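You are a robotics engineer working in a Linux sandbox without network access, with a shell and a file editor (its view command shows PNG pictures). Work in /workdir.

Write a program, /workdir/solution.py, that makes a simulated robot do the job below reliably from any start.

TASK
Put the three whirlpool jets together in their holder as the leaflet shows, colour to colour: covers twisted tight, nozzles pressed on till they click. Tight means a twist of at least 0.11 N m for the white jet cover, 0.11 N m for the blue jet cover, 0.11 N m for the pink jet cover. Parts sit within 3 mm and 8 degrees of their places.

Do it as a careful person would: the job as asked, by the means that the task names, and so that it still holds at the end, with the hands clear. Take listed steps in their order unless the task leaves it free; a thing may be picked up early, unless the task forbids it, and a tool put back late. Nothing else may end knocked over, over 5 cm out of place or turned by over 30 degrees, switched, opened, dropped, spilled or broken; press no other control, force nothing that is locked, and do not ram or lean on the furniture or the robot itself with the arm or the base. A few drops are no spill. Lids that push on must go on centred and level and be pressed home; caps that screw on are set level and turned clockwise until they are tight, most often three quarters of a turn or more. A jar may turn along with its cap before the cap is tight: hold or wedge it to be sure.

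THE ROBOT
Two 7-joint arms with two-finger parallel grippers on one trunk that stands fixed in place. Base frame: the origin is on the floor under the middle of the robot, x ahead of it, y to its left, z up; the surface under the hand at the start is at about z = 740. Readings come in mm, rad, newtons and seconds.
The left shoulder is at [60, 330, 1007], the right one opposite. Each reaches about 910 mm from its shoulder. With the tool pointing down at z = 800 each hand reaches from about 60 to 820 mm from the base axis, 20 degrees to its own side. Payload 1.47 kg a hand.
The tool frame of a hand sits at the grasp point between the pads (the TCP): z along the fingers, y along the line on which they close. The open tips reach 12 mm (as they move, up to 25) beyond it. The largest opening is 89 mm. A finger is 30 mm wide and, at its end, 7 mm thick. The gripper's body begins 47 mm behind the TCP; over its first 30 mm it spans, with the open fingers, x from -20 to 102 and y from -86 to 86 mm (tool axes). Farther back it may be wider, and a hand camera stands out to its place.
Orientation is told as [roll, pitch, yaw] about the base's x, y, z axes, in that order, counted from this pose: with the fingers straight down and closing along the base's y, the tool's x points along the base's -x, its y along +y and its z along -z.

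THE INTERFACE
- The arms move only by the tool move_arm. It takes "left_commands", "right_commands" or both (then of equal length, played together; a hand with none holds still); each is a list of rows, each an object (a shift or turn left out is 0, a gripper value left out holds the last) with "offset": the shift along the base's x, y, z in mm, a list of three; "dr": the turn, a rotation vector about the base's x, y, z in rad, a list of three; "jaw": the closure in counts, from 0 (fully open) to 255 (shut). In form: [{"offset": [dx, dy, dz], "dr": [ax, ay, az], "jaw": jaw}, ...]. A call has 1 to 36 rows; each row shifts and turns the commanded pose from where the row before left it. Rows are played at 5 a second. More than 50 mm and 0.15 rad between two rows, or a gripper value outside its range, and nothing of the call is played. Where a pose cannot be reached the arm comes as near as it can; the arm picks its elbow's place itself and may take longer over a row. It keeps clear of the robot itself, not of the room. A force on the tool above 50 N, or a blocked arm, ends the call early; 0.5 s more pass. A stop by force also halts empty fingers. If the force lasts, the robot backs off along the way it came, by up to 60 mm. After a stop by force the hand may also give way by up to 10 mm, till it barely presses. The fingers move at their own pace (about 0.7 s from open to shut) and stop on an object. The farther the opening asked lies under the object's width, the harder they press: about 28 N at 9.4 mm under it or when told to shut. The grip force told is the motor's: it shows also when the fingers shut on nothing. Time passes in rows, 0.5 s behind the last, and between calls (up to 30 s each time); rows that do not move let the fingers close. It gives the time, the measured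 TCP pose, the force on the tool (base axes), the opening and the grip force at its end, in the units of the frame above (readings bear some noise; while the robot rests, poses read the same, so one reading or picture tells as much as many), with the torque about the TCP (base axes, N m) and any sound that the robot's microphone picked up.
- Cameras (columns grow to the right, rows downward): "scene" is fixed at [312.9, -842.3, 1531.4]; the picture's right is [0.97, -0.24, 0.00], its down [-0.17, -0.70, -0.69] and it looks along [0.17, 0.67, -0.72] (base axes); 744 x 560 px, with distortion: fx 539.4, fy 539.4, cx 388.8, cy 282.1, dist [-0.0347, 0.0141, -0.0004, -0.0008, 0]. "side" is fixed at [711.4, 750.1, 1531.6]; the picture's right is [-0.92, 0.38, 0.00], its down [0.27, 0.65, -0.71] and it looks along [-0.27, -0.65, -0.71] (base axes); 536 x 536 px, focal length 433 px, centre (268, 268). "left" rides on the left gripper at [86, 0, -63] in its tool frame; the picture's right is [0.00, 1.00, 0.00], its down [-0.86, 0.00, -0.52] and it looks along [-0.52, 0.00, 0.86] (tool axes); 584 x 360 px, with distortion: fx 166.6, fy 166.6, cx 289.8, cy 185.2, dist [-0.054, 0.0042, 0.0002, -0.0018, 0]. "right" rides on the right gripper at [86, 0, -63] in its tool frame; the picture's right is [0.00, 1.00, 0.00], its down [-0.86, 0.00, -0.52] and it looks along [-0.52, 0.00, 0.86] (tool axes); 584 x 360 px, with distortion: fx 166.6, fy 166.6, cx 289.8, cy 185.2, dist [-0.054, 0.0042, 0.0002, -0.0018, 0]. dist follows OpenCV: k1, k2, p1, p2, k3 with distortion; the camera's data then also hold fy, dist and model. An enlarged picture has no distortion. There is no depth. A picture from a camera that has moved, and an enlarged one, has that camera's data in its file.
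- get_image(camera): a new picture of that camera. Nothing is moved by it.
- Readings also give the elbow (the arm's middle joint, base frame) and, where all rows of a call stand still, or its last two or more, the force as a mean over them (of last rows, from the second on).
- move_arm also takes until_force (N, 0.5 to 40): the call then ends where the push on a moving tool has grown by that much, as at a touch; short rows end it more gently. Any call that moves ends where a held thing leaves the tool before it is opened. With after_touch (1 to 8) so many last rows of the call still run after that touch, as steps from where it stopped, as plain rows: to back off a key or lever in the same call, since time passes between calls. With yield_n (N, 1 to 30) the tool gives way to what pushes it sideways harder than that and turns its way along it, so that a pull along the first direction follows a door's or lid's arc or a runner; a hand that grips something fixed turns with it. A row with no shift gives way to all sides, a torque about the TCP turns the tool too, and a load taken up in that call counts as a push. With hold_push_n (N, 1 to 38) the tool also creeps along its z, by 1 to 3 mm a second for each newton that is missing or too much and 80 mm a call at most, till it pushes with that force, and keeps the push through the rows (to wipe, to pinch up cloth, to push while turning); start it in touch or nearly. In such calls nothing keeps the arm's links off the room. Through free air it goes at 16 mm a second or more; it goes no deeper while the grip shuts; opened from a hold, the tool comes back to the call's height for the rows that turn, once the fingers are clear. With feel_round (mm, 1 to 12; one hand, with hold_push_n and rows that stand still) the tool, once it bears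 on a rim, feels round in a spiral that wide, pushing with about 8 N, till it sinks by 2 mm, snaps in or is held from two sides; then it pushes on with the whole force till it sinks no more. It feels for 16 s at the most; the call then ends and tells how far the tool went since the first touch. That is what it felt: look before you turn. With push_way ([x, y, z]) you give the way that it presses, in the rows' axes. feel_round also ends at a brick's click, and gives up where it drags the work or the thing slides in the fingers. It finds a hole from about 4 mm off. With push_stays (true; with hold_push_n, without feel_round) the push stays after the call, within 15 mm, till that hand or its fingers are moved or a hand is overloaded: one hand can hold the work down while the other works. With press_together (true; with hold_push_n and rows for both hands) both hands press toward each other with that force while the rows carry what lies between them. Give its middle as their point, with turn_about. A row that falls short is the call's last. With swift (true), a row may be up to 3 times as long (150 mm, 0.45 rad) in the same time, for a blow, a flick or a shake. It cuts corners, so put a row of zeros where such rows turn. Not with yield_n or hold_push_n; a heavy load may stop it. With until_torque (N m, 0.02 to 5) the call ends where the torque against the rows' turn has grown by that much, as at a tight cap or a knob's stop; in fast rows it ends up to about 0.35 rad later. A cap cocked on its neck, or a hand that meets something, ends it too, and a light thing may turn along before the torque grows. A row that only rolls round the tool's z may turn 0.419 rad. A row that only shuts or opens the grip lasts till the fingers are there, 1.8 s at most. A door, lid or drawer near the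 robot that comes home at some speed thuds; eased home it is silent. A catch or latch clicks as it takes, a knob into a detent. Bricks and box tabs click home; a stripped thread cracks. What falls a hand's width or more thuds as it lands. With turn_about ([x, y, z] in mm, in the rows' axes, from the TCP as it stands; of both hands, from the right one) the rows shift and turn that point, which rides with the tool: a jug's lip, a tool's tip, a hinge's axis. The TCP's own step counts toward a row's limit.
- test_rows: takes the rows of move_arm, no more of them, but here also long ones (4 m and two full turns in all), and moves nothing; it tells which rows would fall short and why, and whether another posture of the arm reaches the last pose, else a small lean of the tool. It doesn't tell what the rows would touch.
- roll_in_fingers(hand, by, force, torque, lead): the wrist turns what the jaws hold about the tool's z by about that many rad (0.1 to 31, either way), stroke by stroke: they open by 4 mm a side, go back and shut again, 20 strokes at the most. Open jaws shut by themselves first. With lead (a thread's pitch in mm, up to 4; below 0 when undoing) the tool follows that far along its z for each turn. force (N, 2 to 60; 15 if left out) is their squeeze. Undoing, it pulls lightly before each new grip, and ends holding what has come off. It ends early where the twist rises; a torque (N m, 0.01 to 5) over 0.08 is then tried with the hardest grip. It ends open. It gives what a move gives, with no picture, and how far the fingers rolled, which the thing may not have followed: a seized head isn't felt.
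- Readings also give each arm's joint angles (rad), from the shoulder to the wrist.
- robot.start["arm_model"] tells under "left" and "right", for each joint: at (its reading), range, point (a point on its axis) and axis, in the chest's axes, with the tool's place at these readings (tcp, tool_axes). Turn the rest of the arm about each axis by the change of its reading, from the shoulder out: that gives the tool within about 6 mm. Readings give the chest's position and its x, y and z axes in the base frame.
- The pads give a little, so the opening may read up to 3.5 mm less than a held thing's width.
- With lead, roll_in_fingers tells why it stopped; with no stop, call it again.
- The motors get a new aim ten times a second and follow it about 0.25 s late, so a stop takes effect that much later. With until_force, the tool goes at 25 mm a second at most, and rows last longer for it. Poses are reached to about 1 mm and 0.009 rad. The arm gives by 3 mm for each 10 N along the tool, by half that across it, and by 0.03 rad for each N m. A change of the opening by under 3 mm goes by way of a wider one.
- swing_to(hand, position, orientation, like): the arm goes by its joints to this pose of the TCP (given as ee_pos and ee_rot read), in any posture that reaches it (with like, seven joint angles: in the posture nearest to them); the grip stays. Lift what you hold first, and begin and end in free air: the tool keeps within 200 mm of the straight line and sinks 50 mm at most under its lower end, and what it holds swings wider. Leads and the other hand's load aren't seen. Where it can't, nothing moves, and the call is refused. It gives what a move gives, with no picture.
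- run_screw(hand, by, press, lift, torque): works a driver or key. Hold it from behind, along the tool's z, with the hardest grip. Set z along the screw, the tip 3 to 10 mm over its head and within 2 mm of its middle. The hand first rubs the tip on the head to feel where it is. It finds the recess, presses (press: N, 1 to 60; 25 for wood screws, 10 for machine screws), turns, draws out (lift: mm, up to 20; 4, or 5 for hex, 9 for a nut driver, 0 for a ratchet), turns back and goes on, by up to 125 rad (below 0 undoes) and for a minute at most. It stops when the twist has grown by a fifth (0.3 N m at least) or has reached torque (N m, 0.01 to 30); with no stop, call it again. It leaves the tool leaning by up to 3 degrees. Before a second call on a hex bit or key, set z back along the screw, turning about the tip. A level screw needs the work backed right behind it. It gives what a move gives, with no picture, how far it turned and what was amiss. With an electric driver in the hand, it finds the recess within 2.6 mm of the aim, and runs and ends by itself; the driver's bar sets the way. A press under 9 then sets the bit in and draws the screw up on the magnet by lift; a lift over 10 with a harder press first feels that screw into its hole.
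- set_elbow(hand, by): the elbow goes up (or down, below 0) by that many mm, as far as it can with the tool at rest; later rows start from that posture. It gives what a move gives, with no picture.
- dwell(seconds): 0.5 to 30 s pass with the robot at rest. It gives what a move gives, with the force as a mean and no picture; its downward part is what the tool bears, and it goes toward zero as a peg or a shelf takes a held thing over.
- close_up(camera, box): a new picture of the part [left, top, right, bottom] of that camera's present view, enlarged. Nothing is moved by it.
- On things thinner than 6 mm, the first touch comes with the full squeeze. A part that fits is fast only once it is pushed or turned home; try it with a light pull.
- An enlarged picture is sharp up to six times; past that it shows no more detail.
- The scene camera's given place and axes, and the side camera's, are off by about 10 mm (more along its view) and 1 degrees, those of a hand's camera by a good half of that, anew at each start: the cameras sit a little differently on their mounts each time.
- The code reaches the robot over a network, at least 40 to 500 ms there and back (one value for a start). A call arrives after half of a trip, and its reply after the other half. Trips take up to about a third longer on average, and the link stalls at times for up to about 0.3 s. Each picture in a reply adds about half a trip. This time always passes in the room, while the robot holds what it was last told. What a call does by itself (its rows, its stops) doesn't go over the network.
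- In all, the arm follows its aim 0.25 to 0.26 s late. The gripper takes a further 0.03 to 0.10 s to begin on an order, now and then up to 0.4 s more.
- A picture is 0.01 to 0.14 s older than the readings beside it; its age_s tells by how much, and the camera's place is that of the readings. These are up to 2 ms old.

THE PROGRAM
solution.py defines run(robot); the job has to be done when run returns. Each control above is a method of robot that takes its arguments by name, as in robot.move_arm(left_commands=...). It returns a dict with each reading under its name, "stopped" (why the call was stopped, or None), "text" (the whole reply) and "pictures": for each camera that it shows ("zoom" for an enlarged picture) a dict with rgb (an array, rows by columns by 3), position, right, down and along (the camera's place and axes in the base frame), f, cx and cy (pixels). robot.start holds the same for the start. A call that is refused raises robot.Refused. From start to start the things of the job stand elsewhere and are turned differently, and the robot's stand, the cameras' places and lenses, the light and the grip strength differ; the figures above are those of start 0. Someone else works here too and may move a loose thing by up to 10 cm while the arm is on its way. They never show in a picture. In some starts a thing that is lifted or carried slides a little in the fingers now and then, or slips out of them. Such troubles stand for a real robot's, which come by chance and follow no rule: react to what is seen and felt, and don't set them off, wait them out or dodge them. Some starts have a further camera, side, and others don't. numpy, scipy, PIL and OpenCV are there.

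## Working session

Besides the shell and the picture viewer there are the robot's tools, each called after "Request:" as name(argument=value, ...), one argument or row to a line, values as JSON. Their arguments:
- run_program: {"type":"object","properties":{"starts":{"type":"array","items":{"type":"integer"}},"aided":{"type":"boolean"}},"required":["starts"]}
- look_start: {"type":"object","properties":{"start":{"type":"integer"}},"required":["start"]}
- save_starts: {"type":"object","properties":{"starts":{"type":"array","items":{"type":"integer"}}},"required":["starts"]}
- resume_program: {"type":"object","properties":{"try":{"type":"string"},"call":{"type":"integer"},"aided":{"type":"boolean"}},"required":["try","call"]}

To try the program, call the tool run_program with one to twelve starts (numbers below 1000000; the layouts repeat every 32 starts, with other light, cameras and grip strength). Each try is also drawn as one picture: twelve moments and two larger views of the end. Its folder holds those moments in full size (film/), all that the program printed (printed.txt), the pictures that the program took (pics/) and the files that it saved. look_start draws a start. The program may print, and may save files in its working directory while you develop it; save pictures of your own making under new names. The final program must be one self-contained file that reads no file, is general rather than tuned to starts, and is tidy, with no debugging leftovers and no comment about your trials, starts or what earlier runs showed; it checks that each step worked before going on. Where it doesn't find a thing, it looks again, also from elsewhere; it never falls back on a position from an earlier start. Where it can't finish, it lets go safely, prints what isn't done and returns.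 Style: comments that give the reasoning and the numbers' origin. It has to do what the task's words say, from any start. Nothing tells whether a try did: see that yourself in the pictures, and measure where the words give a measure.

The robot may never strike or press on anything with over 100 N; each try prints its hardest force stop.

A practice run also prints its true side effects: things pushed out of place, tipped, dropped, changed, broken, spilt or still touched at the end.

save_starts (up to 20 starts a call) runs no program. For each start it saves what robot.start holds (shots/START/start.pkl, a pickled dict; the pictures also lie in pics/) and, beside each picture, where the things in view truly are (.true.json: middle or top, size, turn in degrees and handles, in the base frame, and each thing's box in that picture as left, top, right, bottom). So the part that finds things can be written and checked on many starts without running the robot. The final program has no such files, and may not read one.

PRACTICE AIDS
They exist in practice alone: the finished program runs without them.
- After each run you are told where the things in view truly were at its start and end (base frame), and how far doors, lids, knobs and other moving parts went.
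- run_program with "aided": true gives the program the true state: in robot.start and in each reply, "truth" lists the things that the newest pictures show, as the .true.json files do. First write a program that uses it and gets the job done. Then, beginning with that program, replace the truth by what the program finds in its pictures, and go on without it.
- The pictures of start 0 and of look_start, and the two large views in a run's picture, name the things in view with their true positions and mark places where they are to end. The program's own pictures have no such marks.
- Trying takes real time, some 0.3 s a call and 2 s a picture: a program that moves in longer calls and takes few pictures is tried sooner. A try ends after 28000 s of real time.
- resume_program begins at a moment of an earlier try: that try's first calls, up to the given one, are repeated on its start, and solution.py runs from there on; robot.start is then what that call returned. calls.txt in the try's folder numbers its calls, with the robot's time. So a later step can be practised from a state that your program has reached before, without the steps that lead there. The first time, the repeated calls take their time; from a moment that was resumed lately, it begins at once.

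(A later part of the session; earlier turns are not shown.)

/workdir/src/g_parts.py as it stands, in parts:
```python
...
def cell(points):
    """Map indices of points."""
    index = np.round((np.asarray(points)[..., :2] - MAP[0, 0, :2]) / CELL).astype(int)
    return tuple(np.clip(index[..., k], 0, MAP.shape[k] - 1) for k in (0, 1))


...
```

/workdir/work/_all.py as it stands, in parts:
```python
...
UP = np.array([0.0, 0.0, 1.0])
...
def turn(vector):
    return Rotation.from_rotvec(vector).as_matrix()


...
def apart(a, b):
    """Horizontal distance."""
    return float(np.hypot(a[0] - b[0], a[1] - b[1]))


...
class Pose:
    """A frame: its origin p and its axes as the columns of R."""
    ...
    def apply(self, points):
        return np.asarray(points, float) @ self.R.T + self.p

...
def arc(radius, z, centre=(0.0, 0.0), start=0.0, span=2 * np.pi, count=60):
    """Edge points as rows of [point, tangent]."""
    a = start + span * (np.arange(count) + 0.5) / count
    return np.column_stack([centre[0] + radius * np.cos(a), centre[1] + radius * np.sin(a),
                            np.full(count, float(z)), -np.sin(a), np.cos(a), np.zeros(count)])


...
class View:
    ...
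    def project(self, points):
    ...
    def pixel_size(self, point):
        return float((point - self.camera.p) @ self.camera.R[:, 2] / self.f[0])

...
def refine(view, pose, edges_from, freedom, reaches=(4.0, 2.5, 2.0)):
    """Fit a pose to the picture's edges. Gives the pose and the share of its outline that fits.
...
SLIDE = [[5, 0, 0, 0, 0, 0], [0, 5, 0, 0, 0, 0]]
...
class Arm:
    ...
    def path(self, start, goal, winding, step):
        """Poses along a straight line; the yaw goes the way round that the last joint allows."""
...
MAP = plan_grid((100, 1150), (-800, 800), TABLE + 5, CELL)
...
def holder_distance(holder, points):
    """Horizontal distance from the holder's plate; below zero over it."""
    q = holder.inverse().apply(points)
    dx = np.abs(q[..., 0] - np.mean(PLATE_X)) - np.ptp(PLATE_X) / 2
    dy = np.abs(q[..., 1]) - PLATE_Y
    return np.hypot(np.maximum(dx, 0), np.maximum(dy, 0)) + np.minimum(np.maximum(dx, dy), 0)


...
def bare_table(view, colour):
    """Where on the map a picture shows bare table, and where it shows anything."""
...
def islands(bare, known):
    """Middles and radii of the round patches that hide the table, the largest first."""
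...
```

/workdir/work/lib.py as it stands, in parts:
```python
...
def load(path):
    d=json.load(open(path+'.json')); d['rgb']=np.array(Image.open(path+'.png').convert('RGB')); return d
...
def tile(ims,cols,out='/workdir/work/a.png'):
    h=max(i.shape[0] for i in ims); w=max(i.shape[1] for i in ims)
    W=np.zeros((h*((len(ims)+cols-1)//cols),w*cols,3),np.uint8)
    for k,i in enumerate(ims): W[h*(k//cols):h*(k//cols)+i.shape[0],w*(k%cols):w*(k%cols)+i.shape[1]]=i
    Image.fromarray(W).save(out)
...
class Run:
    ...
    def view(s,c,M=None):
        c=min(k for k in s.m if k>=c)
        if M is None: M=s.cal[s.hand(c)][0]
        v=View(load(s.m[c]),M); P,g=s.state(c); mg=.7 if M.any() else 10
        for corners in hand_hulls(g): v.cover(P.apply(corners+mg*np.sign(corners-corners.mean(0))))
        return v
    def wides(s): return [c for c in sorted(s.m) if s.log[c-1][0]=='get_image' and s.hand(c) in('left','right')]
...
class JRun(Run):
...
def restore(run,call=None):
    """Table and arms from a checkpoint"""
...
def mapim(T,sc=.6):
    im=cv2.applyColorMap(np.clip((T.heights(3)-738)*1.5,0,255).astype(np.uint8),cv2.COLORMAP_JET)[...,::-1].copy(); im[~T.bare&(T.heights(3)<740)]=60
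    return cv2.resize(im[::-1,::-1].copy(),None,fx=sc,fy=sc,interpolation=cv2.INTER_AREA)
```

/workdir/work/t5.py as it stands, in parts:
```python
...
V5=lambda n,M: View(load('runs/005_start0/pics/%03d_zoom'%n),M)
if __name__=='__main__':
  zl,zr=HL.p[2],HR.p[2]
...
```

Request:
run_program(
  starts=[38,43,47,35,36],
  aided=true,
)

```text
start 38: the program ran to its end; ended at 903 s after 557 calls; force stops 0; side effects: none; picture: runs/017_start38/film.png
truly, at the start (base frame, mm): white jet housing middle [460.0, 505.0, 756.0], turned 156.0 degrees; ceramic bush middle [366.0, 60.0, 744.0], turned -34.0 degrees; impeller middle [541.0, 307.0, 752.0], turned 114.0 degrees; blue jet housing middle [342.0, 346.0, 756.0], turned -34.0 degrees; ceramic bush middle [665.0, -26.0, 744.0], turned -115.0 degrees; impeller middle [353.0, 128.0, 752.0], turned -56.0 degrees; pink jet housing middle [697.0, 432.0, 756.0], turned 31.0 degrees; ceramic bush middle [762.0, 58.0, 744.0], turned -110.0 degrees; impeller middle [656.0, 296.0, 752.0], turned -170.0 degrees; white jet cover middle [714.0, -302.0, 756.0], turned -70.0 degrees; white nozzle middle [634.0, -195.0, 749.0], turned -52.0 degrees; white nozzle middle [579.0, -248.0, 749.0], turned -41.0 degrees; blue jet cover middle [427.0, -432.0, 756.0], turned 73.0 degrees; blue nozzle middle [691.0, 189.0, 749.0], turned -5.0 degrees; blue nozzle middle [430.0, -57.0, 749.0], turned 148.0 degrees; pink jet cover middle [432.0, -186.0, 756.0], turned -109.0 degrees
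truly, at the end (base frame, mm): white jet housing middle [545.0, 174.0, 764.0], turned -91.0 degrees; ceramic bush middle [549.0, 175.0, 756.0], turned 6.0 degrees; impeller middle [549.0, 174.0, 772.0], turned 93.0 degrees; blue jet housing middle [546.0, 49.0, 764.0], turned -91.0 degrees; ceramic bush middle [550.0, -76.0, 756.0], turned -116.0 degrees; impeller middle [550.0, -76.0, 772.0], turned -28.0 degrees; pink jet housing middle [546.0, -76.0, 764.0], turned -91.0 degrees; ceramic bush middle [551.0, 49.0, 756.0], turned 146.0 degrees; impeller middle [550.0, 49.0, 772.0], turned 146.0 degrees; white jet cover middle [549.0, 174.0, 784.0], turned -91.0 degrees; white nozzle middle [575.0, -92.0, 789.0], turned -2.0 degrees; white nozzle middle [477.0, 136.0, 757.0], turned 6.0 degrees; blue jet cover middle [551.0, 49.0, 784.0], turned 89.0 degrees; blue nozzle middle [648.0, -42.0, 749.0], turned 108.0 degrees; blue nozzle middle [555.0, -16.0, 757.0], turned -144.0 degrees; pink jet cover middle [550.0, -76.0, 784.0], turned 88.0 degrees
388 s: the left hand did not get through: stopped in row 1 (left hand): the held thing left the tool; the commanded pose is now the measured one.
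the left hand did not get through: it fell short

start 43: the program ran to its end; ended at 745 s after 457 calls; force stops 0; side effects: none; picture: runs/017_start43/film.png
truly, at the start (base frame, mm): white jet housing middle [458.0, 391.0, 756.0], turned -79.0 degrees; ceramic bush middle [446.0, -44.0, 744.0], turned 166.0 degrees; impeller middle [695.0, 187.0, 752.0], turned -155.0 degrees; blue jet housing middle [540.0, 242.0, 756.0], turned 69.0 degrees; ceramic bush middle [707.0, -36.0, 744.0], turned -102.0 degrees; impeller middle [747.0, 299.0, 752.0], turned 95.0 degrees; pink jet housing middle [628.0, 396.0, 756.0], turned -131.0 degrees; ceramic bush middle [331.0, 55.0, 744.0], turned -6.0 degrees; impeller middle [740.0, 92.0, 752.0], turned 150.0 degrees; white jet cover middle [623.0, -332.0, 756.0], turned -59.0 degrees; white nozzle middle [765.0, -105.0, 749.0], turned 139.0 degrees; white nozzle middle [649.0, -168.0, 749.0], turned -81.0 degrees; blue jet cover middle [592.0, -524.0, 756.0], turned -144.0 degrees; blue nozzle middle [414.0, -91.0, 749.0], turned 47.0 degrees; blue nozzle middle [370.0, -40.0, 749.0], turned -140.0 degrees; pink jet cover middle [374.0, -319.0, 756.0], turned 39.0 degrees
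truly, at the end (base frame, mm): white jet housing middle [546.0, 75.0, 764.0], turned -90.0 degrees; ceramic bush middle [550.0, -175.0, 756.0], turned 142.0 degrees; impeller middle [551.0, 74.0, 772.0], turned -175.0 degrees; blue jet housing middle [546.0, -50.0, 764.0], turned -91.0 degrees; ceramic bush middle [551.0, -51.0, 756.0], turned -98.0 degrees; impeller middle [550.0, -176.0, 772.0], turned 16.0 degrees; pink jet housing middle [546.0, -176.0, 764.0], turned -90.0 degrees; ceramic bush middle [551.0, 75.0, 756.0], turned 14.0 degrees; impeller middle [551.0, -50.0, 772.0], turned -165.0 degrees; white jet cover middle [444.0, 12.0, 761.0], turned -58.0 degrees; white nozzle middle [735.0, -154.0, 750.0], turned -101.0 degrees; white nozzle middle [624.0, -127.0, 750.0], turned -72.0 degrees; blue jet cover middle [558.0, 134.0, 776.0], turned -71.0 degrees; blue nozzle middle [414.0, -91.0, 749.0], turned 47.0 degrees; blue nozzle middle [370.0, -40.0, 749.0], turned -140.0 degrees; pink jet cover middle [625.0, -22.0, 774.0], turned 56.0 degrees

start 47: the program ran to its end; ended at 430 s after 374 calls; force stops 0; side effects: none; picture: runs/017_start47/film.png
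truly, at the start (base frame, mm): white jet housing middle [407.0, 547.0, 756.0], turned -146.0 degrees; ceramic bush middle [724.0, 2.0, 744.0], turned -101.0 degrees; impeller middle [761.0, 301.0, 752.0], turned 154.0 degrees; blue jet housing middle [432.0, 371.0, 756.0], turned -90.0 degrees; ceramic bush middle [652.0, -113.0, 744.0], turned 114.0 degrees; impeller middle [740.0, 91.0, 752.0], turned 80.0 degrees; pink jet housing middle [571.0, 491.0, 756.0], turned -66.0 degrees; ceramic bush middle [643.0, 154.0, 744.0], turned 28.0 degrees; impeller middle [726.0, 387.0, 752.0], turned 147.0 degrees; white jet cover middle [692.0, -238.0, 756.0], turned 91.0 degrees; white nozzle middle [664.0, -64.0, 749.0], turned 161.0 degrees; white nozzle middle [615.0, -199.0, 749.0], turned -179.0 degrees; blue jet cover middle [608.0, -377.0, 756.0], turned 107.0 degrees; blue nozzle middle [650.0, 279.0, 749.0], turned 128.0 degrees; blue nozzle middle [678.0, 47.0, 749.0], turned 69.0 degrees; pink jet cover middle [505.0, -175.0, 756.0], turned 83.0 degrees
truly, at the end (base frame, mm): white jet housing middle [546.0, 225.0, 764.0], turned -90.0 degrees; ceramic bush middle [516.0, -23.0, 752.0], turned -92.0 degrees; impeller middle [761.0, 301.0, 752.0], turned 154.0 degrees; blue jet housing middle [586.0, 138.0, 772.0], turned -111.0 degrees; ceramic bush middle [483.0, 211.0, 752.0], turned -139.0 degrees; impeller middle [740.0, 91.0, 752.0], turned 80.0 degrees; pink jet housing middle [493.0, 304.0, 763.0], turned -94.0 degrees; ceramic bush middle [643.0, 154.0, 744.0], turned 28.0 degrees; impeller middle [726.0, 387.0, 752.0], turned 147.0 degrees; white jet cover middle [692.0, -238.0, 756.0], turned 91.0 degrees; white nozzle middle [664.0, -64.0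, 749.0], turned 161.0 degrees; white nozzle middle [615.0, -199.0, 749.0], turned -179.0 degrees; blue jet cover middle [608.0, -377.0, 756.0], turned 107.0 degrees; blue nozzle middle [650.0, 279.0, 749.0], turned 128.0 degrees; blue nozzle middle [678.0, 47.0, 749.0], turned 69.0 degrees; pink jet cover middle [505.0, -175.0, 756.0], turned 83.0 degrees
The bush is no longer where it was; looking for it.
The bush is no longer where it was; looking for it.
The bush is no longer where it was; looking for it.
The bush is no longer where it was; looking for it.
The bush is no longer where it was; looking for it.
The bush is no longer where it was; looking for it.
the bush could not be seen well enough

start 35: the program crashed; ended at 383 s after 222 calls; force stops 0; side effects: none; picture: runs/017_start35/film.png
truly, at the start (base frame, mm): white jet housing middle [335.0, 388.0, 756.0], turned -174.0 degrees; ceramic bush middle [618.0, 282.0, 744.0], turned -27.0 degrees; impeller middle [431.0, 262.0, 752.0], turned 14.0 degrees; blue jet housing middle [394.0, 75.0, 756.0], turned 130.0 degrees; ceramic bush middle [403.0, -67.0, 744.0], turned -79.0 degrees; impeller middle [682.0, 9.0, 752.0], turned 82.0 degrees; pink jet housing middle [629.0, 431.0, 756.0], turned -128.0 degrees; ceramic bush middle [761.0, -127.0, 744.0], turned 10.0 degrees; impeller middle [755.0, 203.0, 752.0], turned -113.0 degrees; white jet cover middle [727.0, -409.0, 756.0], turned 1.0 degrees; white nozzle middle [646.0, -244.0, 749.0], turned -115.0 degrees; white nozzle middle [711.0, 127.0, 749.0], turned 165.0 degrees; blue jet cover middle [429.0, -487.0, 756.0], turned 120.0 degrees; blue nozzle middle [757.0, -296.0, 749.0], turned 13.0 degrees; blue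 nozzle middle [737.0, -75.0, 749.0], turned 22.0 degrees; pink jet cover middle [327.0, -164.0, 756.0], turned -130.0 degrees
truly, at the end (base frame, mm): white jet housing middle [546.0, 124.0, 764.0], turned -90.0 degrees; ceramic bush middle [618.0, 282.0, 744.0], turned -27.0 degrees; impeller middle [431.0, 262.0, 752.0], turned 14.0 degrees; blue jet housing middle [394.0, 75.0, 756.0], turned 130.0 degrees; ceramic bush middle [403.0, -67.0, 744.0], turned -79.0 degrees; impeller middle [682.0, 9.0, 752.0], turned 82.0 degrees; pink jet housing middle [546.0, -126.0, 764.0], turned -90.0 degrees; ceramic bush middle [761.0, -127.0, 744.0], turned 10.0 degrees; impeller middle [755.0, 203.0, 752.0], turned -113.0 degrees; white jet cover middle [727.0, -409.0, 756.0], turned 1.0 degrees; white nozzle middle [646.0, -244.0, 749.0], turned -115.0 degrees; white nozzle middle [711.0, 127.0, 749.0], turned 165.0 degrees; blue jet cover middle [429.0, -487.0, 756.0], turned 120.0 degrees; blue nozzle middle [757.0, -296.0, 749.0], turned 13.0 degrees; blue nozzle middle [737.0, -75.0, 749.0], turned 22.0 degrees; pink jet cover middle [327.0, -164.0, 756.0], turned -130.0 degrees
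Traceback (most recent call last):
  File "solution.py", line 1596, in run
    for seat in job.seats[:first]: job.fill(seat); job.done.append(seat)
                                   ~~~~~~~~^^^^^^
  File "solution.py", line 1514, in fill
    self.pick_up(seat)
    ~~~~~~~~~~~~^^^^^^
  File "solution.py", line 1280, in pick_up
    grasp = self.choose(seat)
  File "solution.py", line 1277, in choose
    raise GiveUp(f'no {seat.shape.name} for it was found within reach')
<run_path>.GiveUp: no housing for it was found within reach

start 36: the program ran to its end; ended at 535 s after 356 calls; force stops 0; side effects: none; picture: runs/017_start36/film.png
truly, at the start (base frame, mm): white jet housing middle [567.0, 473.0, 756.0], turned 107.0 degrees; ceramic bush middle [668.0, -68.0, 744.0], turned -179.0 degrees; impeller middle [446.0, 62.0, 752.0], turned -67.0 degrees; blue jet housing middle [443.0, 333.0, 756.0], turned 107.0 degrees; ceramic bush middle [443.0, 173.0, 744.0], turned 88.0 degrees; impeller middle [655.0, 57.0, 752.0], turned -155.0 degrees; pink jet housing middle [703.0, 356.0, 756.0], turned 13.0 degrees; ceramic bush middle [782.0, 238.0, 744.0], turned 67.0 degrees; impeller middle [691.0, 220.0, 752.0], turned -167.0 degrees; white jet cover middle [647.0, -392.0, 756.0], turned 78.0 degrees; white nozzle middle [748.0, -279.0, 749.0], turned -176.0 degrees; white nozzle middle [685.0, -131.0, 749.0], turned 16.0 degrees; blue jet cover middle [483.0, -466.0, 756.0], turned 157.0 degrees; blue nozzle middle [714.0, -71.0, 749.0], turned -171.0 degrees; blue nozzle middle [688.0, -241.0, 749.0], turned -82.0 degrees; pink jet cover middle [331.0, -240.0, 756.0], turned -4.0 degrees
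truly, at the end (base frame, mm): white jet housing middle [546.0, 125.0, 764.0], turned -90.0 degrees; ceramic bush middle [507.0, -47.0, 752.0], turned -154.0 degrees; impeller middle [594.0, 177.0, 773.0], turned -29.0 degrees; blue jet housing middle [546.0, -1.0, 764.0], turned -90.0 degrees; ceramic bush middle [550.0, 125.0, 756.0], turned 86.0 degrees; impeller middle [491.0, -112.0, 775.0], turned -171.0 degrees; pink jet housing middle [545.0, -126.0, 764.0], turned -90.0 degrees; ceramic bush middle [590.0, 11.0, 780.0], turned 47.0 degrees; impeller middle [444.0, 138.0, 752.0], turned 163.0 degrees; white jet cover middle [647.0, -392.0, 756.0], turned 78.0 degrees; white nozzle middle [513.0, 56.0, 757.0], turned -140.0 degrees; white nozzle middle [593.0, -56.0, 757.0], turned -114.0 degrees; blue jet cover middle [483.0, -466.0, 756.0], turned 157.0 degrees; blue nozzle middle [714.0, -71.0, 749.0], turned -171.0 degrees; blue nozzle middle [688.0, -241.0, 749.0], turned -82.0 degrees; pink jet cover middle [331.0, -240.0, 756.0], turned -4.0 degrees
```

```bash
cd /workdir; grep -E "ident \[(3[7-9]|4[01])[0-9.]*, [5-9][0-9]\.|FOUND housing" runs/017_start35/debug.txt | cut -c1-140; n=$(grep -n "" runs/017_start38/debug.txt | grep -c . ); python3 - <<'E'
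import sys; sys.path.insert(0,'/workdir/work')
from lib import *
T,link=restore('017_start35'); ims=[mapim(T,.8)]
R=JRun('017_start35')
for c in R.wides()[:2]:
    v=R.view(c); b,seen=bare_table(v,link.arms[0].table_hue); im=np.dstack([seen*120,b*255,seen*120]).astype(np.uint8)
    for m,r in islands(b,seen&(holder_distance(link.arms[0].holder,MAP)>4)): cv2.circle(im,tuple(map(int,cell(m)[::-1])),int(r/2),(255,255,0),1)
    ims.append(cv2.resize(im[::-1,::-1].copy(),None,fx=.8,fy=.8))
tile(ims,3)
E
grep -h -E "^(SUNK|PECK|FELT)" runs/017*/debug.txt | awk '{printf "%s ",$NF}'
```

```text
FOUND housing 0 [632.7, 428.46, 739.91] 142.104 0.0
  ident [402.0, 66.0] 34.0 [('housing', 0.28), ('impeller', 0.24), ('cover', 0.59)]
FOUND housing 2 [335.47, 382.82, 739.91] 79.184 0.0
FOUND housing 0 [628.65, 400.33, 739.91] -163.484 0.0
0.5] 0.9] 4.53] 4.24] 0.74] 0.4] 0.1] 0.5] 0.19] 0.2] 0.6] 0.4] 0.4] 0.19] 0.6] 0.3] 0.6] 2.62] 2.49] 2.5] 0.3] 0.2] 0.3] 0.2] 0.61] 0.9] 0.8] 0.5] 0.6] -0.1] 
```

View /workdir/work/a.png

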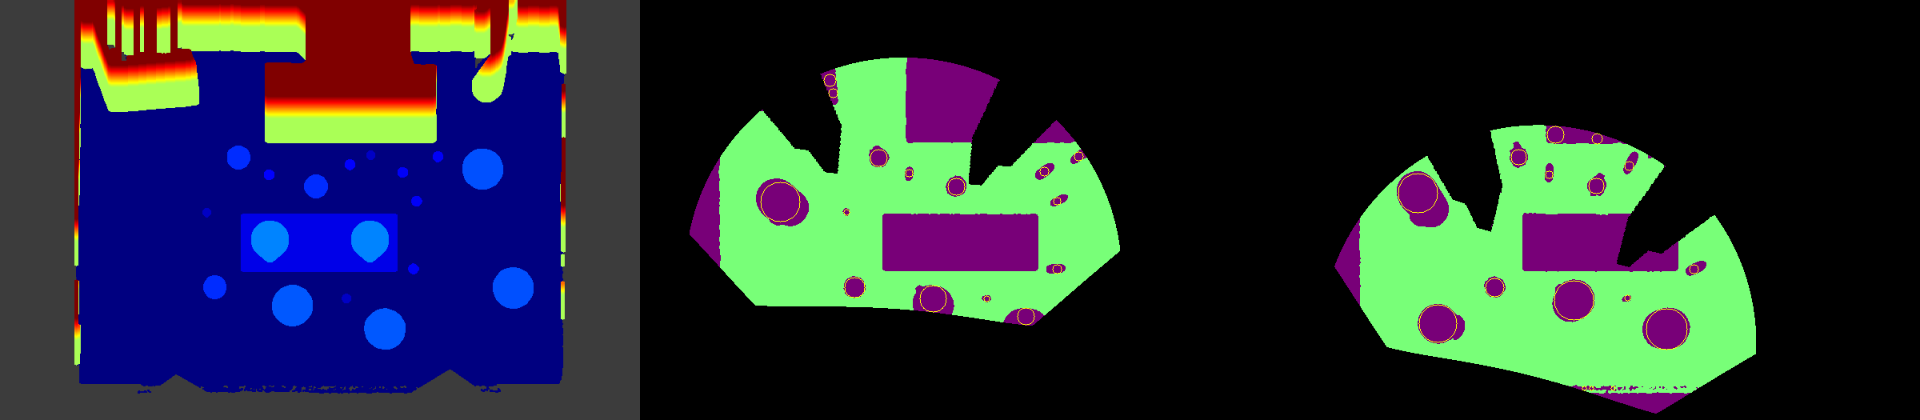

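```bash
cd /workdir; cat > work/drops.py <<'E'
import sys; sys.path.insert(0,'/workdir/work')
from lib import *
def drops(pat='017'):
    out=[]
    for f in sorted(glob.glob('/workdir/runs/%s_start*/drops.pkl'%pat)):
        run=f.split('/')[-2]; R=JRun(run)
        for r in pickle.load(open(f,'rb')):
            r['run']=run; r['R']=R
            T=[t for c in r['calls'] for t in R.log[c-1][2].get('truth',[]) if r['shape'] in t['name']] if isinstance(R.log[r['calls'][0]-1][2].get('truth',[]),list) else []
            r['truth']=min(T,key=lambda t:apart(t['centre'],r['spot']),default=None); out.append(r)
    return out
if __name__=='__main__':
    ims=[]
    for k,r in enumerate(drops()):
        t=r['truth']; print(k,r['run'][4:],r['shape'],r['spot'][:2].round(),t and (t['centre'],t['tilt']))
        im=load(r['R'].m[r['calls'][1]])['rgb']; im=(255*(im/255.)**.75).astype(np.uint8)[::-1,::-1]
        im=cv2.resize(np.ascontiguousarray(im),None,fx=.62,fy=.62,interpolation=cv2.INTER_AREA); cv2.putText(im,'%d %s'%(k,r['shape']),(3,14),0,.5,(255,255,0),1); ims.append(im)
    tile(ims,5)
E
python3 work/drops.py; python3 -c "
import pickle
s,log=pickle.load(open('/workdir/runs/017_start36/log.pkl','rb'))
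print(str([l[2].get('truth') for l in log if l[3]][-1])[:600])"
```

```text
0 start36 bush [504. -54.] ([507.0, -47.0, 752.0], 0)
1 start36 bush [592.  22.] ([590.0, 11.0, 780.0], 0)
2 start36 impeller [580. 172.] ([594.0, 177.0, 773.0], 37)
3 start36 impeller [ 502. -116.] ([491.0, -112.0, 775.0], 45)
4 start36 impeller [471. 146.] ([444.0, 138.0, 752.0], 0)
5 start36 nozzle [572. -79.] ([592.0, -57.0, 757.0], 180)
6 start36 nozzle [499.  51.] ([513.0, 56.0, 757.0], 0)
7 start36 nozzle [560. -44.] ([593.0, -56.0, 757.0], 180)
8 start38 nozzle [571. -84.] ([576.0, -92.0, 789.0], 0)
9 start38 nozzle [480. 123.] ([477.0, 136.0, 757.0], 0)
10 start38 nozzle [ 568. -117.] ([575.0, -92.0, 789.0], 0)
11 start38 nozzle [490.  28.] ([430.0, -57.0, 749.0], 0)
12 start38 nozzle [554. -18.] ([555.0, -16.0, 757.0], 180)
13 start43 nozzle [ 571. -122.] ([624.0, -127.0, 750.0], 139)
14 start43 nozzle [ 617. -158.] ([624.0, -127.0, 750.0], 139)
15 start43 nozzle [ 492. -223.] ([414.0, -91.0, 749.0], 0)
16 start43 cover [480.  13.] ([444.0, 12.0, 761.0], 6)
17 start43 cover [580. -46.] ([608.0, -39.0, 776.0], 27)
18 start43 cover [565. 109.] ([558.0, 134.0, 776.0], 27)
19 start47 housing [502. 296.] ([492.0, 305.0, 762.0], 9)
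20 start47 housing [590. 136.] ([586.0, 138.0, 772.0], 11)
21 start47 bush [488. 223.] ([483.0, 211.0, 752.0], 180)
22 start47 bush [526. -30.] ([516.0, -23.0, 752.0], 0)
[{'name': 'white jet housing', 'centre': [546.0, 125.0, 764.0], 'size': [88.0, 97.0, 32.0], 'yaw': -90.0, 'tilt': 0, 'foot_top_z': [748.0, 780.0]}, {'name': 'ceramic bush', 'centre': [507.0, -47.0, 752.0], 'size': [16.0, 16.0, 8.0], 'yaw': -154.0, 'tilt': 0, 'foot_top_z': [748.0, 756.0]}, {'name': 'impeller', 'centre': [594.0, 177.0, 773.0], 'size': [52.0, 52.0, 25.0], 'yaw': -29.0, 'tilt': 37, 'foot_top_z': [744.0, 802.0]}, {'name': 'blue jet housing', 'centre': [546.0, -1.0, 764.0], 'size': [88.0, 97.0, 32.0], 'yaw': -90.0, 'tilt': 0, 'foot_top_z': [748.0, 780.0]}, {'name': 'ceramic bush', '
```

View /workdir/work/a.png

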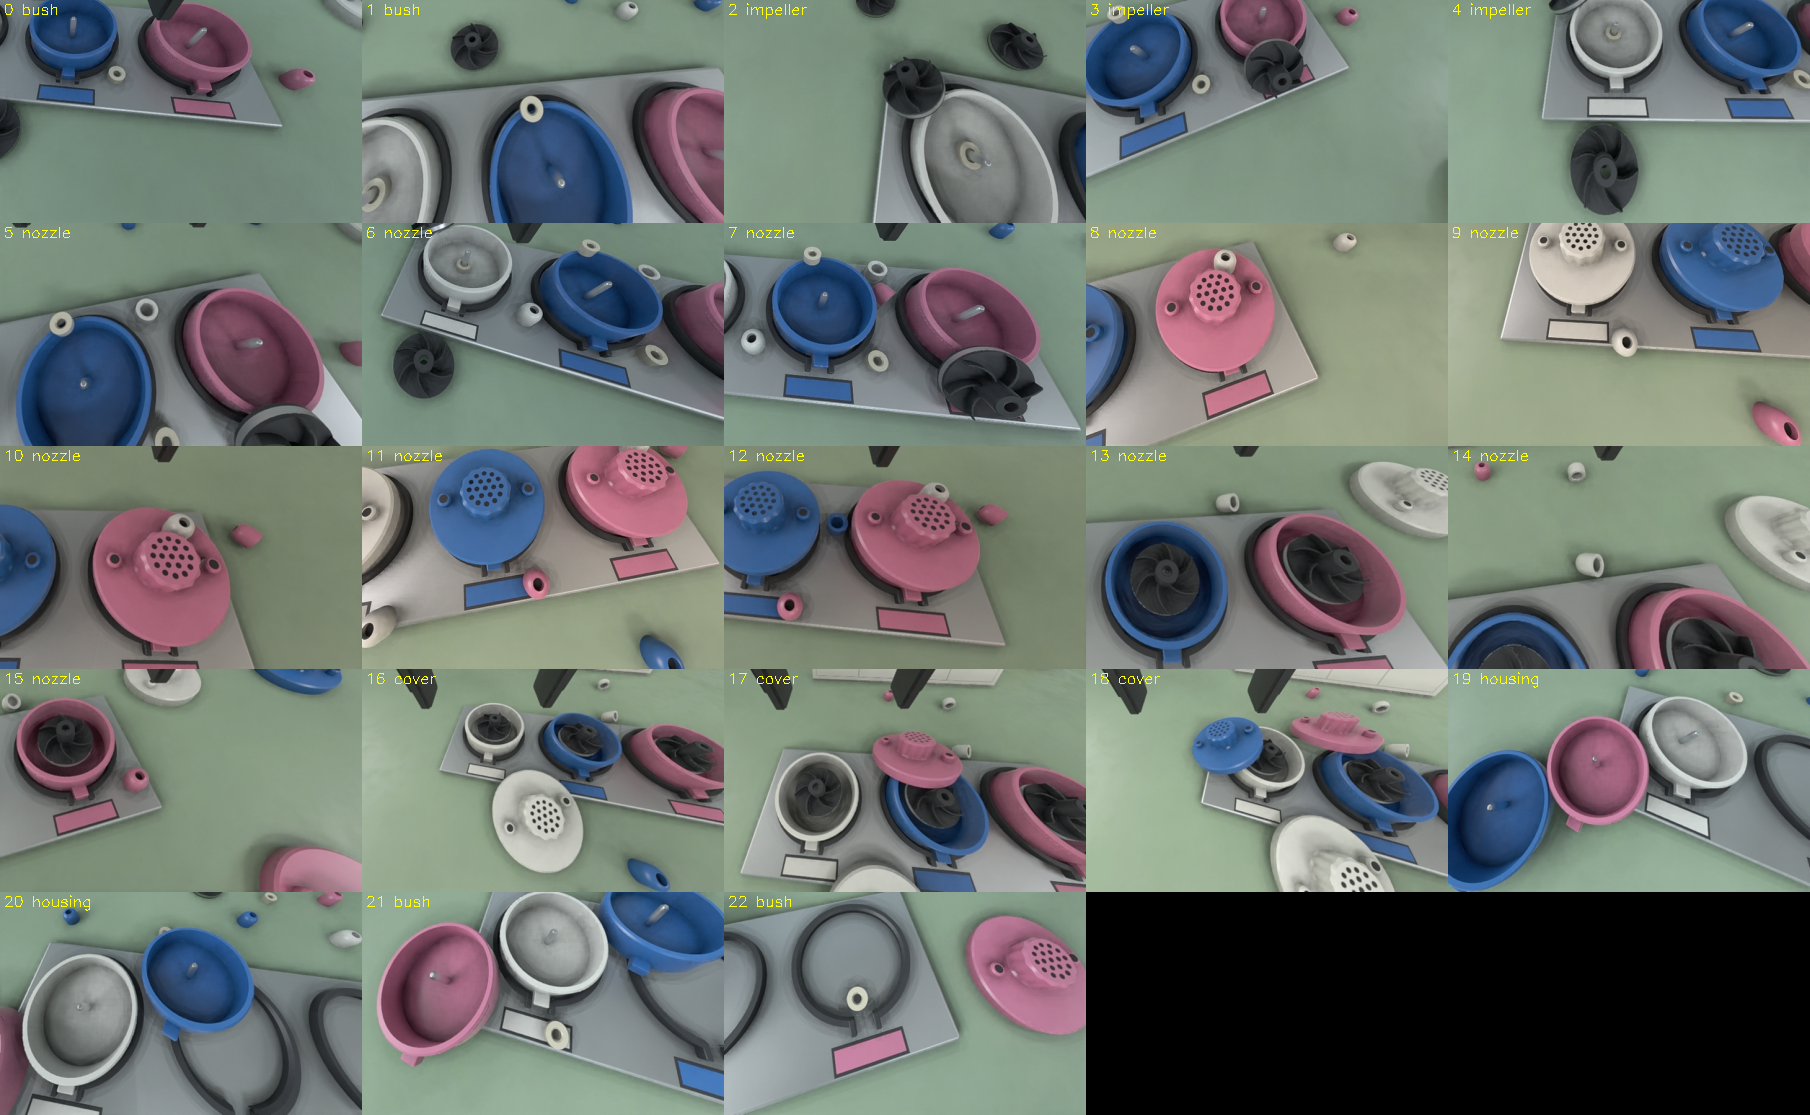

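```bash
cd /workdir; python3 - <<'E'
import sys; sys.path.insert(0,'/workdir/work')
from drops import *
D=drops(); ims=[]
for k,j in ((5,1),(5,0),(13,1),(14,1),(12,1),(1,1)):
    r=D[k]; v=r['R'].view(r['calls'][j]); u=v.project(np.array(r['truth']['centre'])); px=v.pixel_size(np.array(r['truth']['centre']))
    im=cv2.getRectSubPix((255*(v.rgb/255.)**.7).astype(np.uint8),(60,60),tuple(map(float,u))); im=cv2.resize(im,None,fx=5,fy=5,interpolation=cv2.INTER_CUBIC)
    if k==5:
        P=Pose(np.array(r['truth']['centre'])+8.75*UP,turn([np.pi,0,0])); 
        P,_=refine(v,P,lambda e:arc(9.3,0),SLIDE,(6,4,2))
        for rr in (9.3,6.0):
            for q in (v.project(P.apply(arc(rr,0,count=16)[:,:3]))-u+30)*5-.5: cv2.circle(im,tuple(map(int,q.round())),1,(255,0,0),-1)
    ims.append(im)
tile(ims,6)
E
```

```text
(no output)
```

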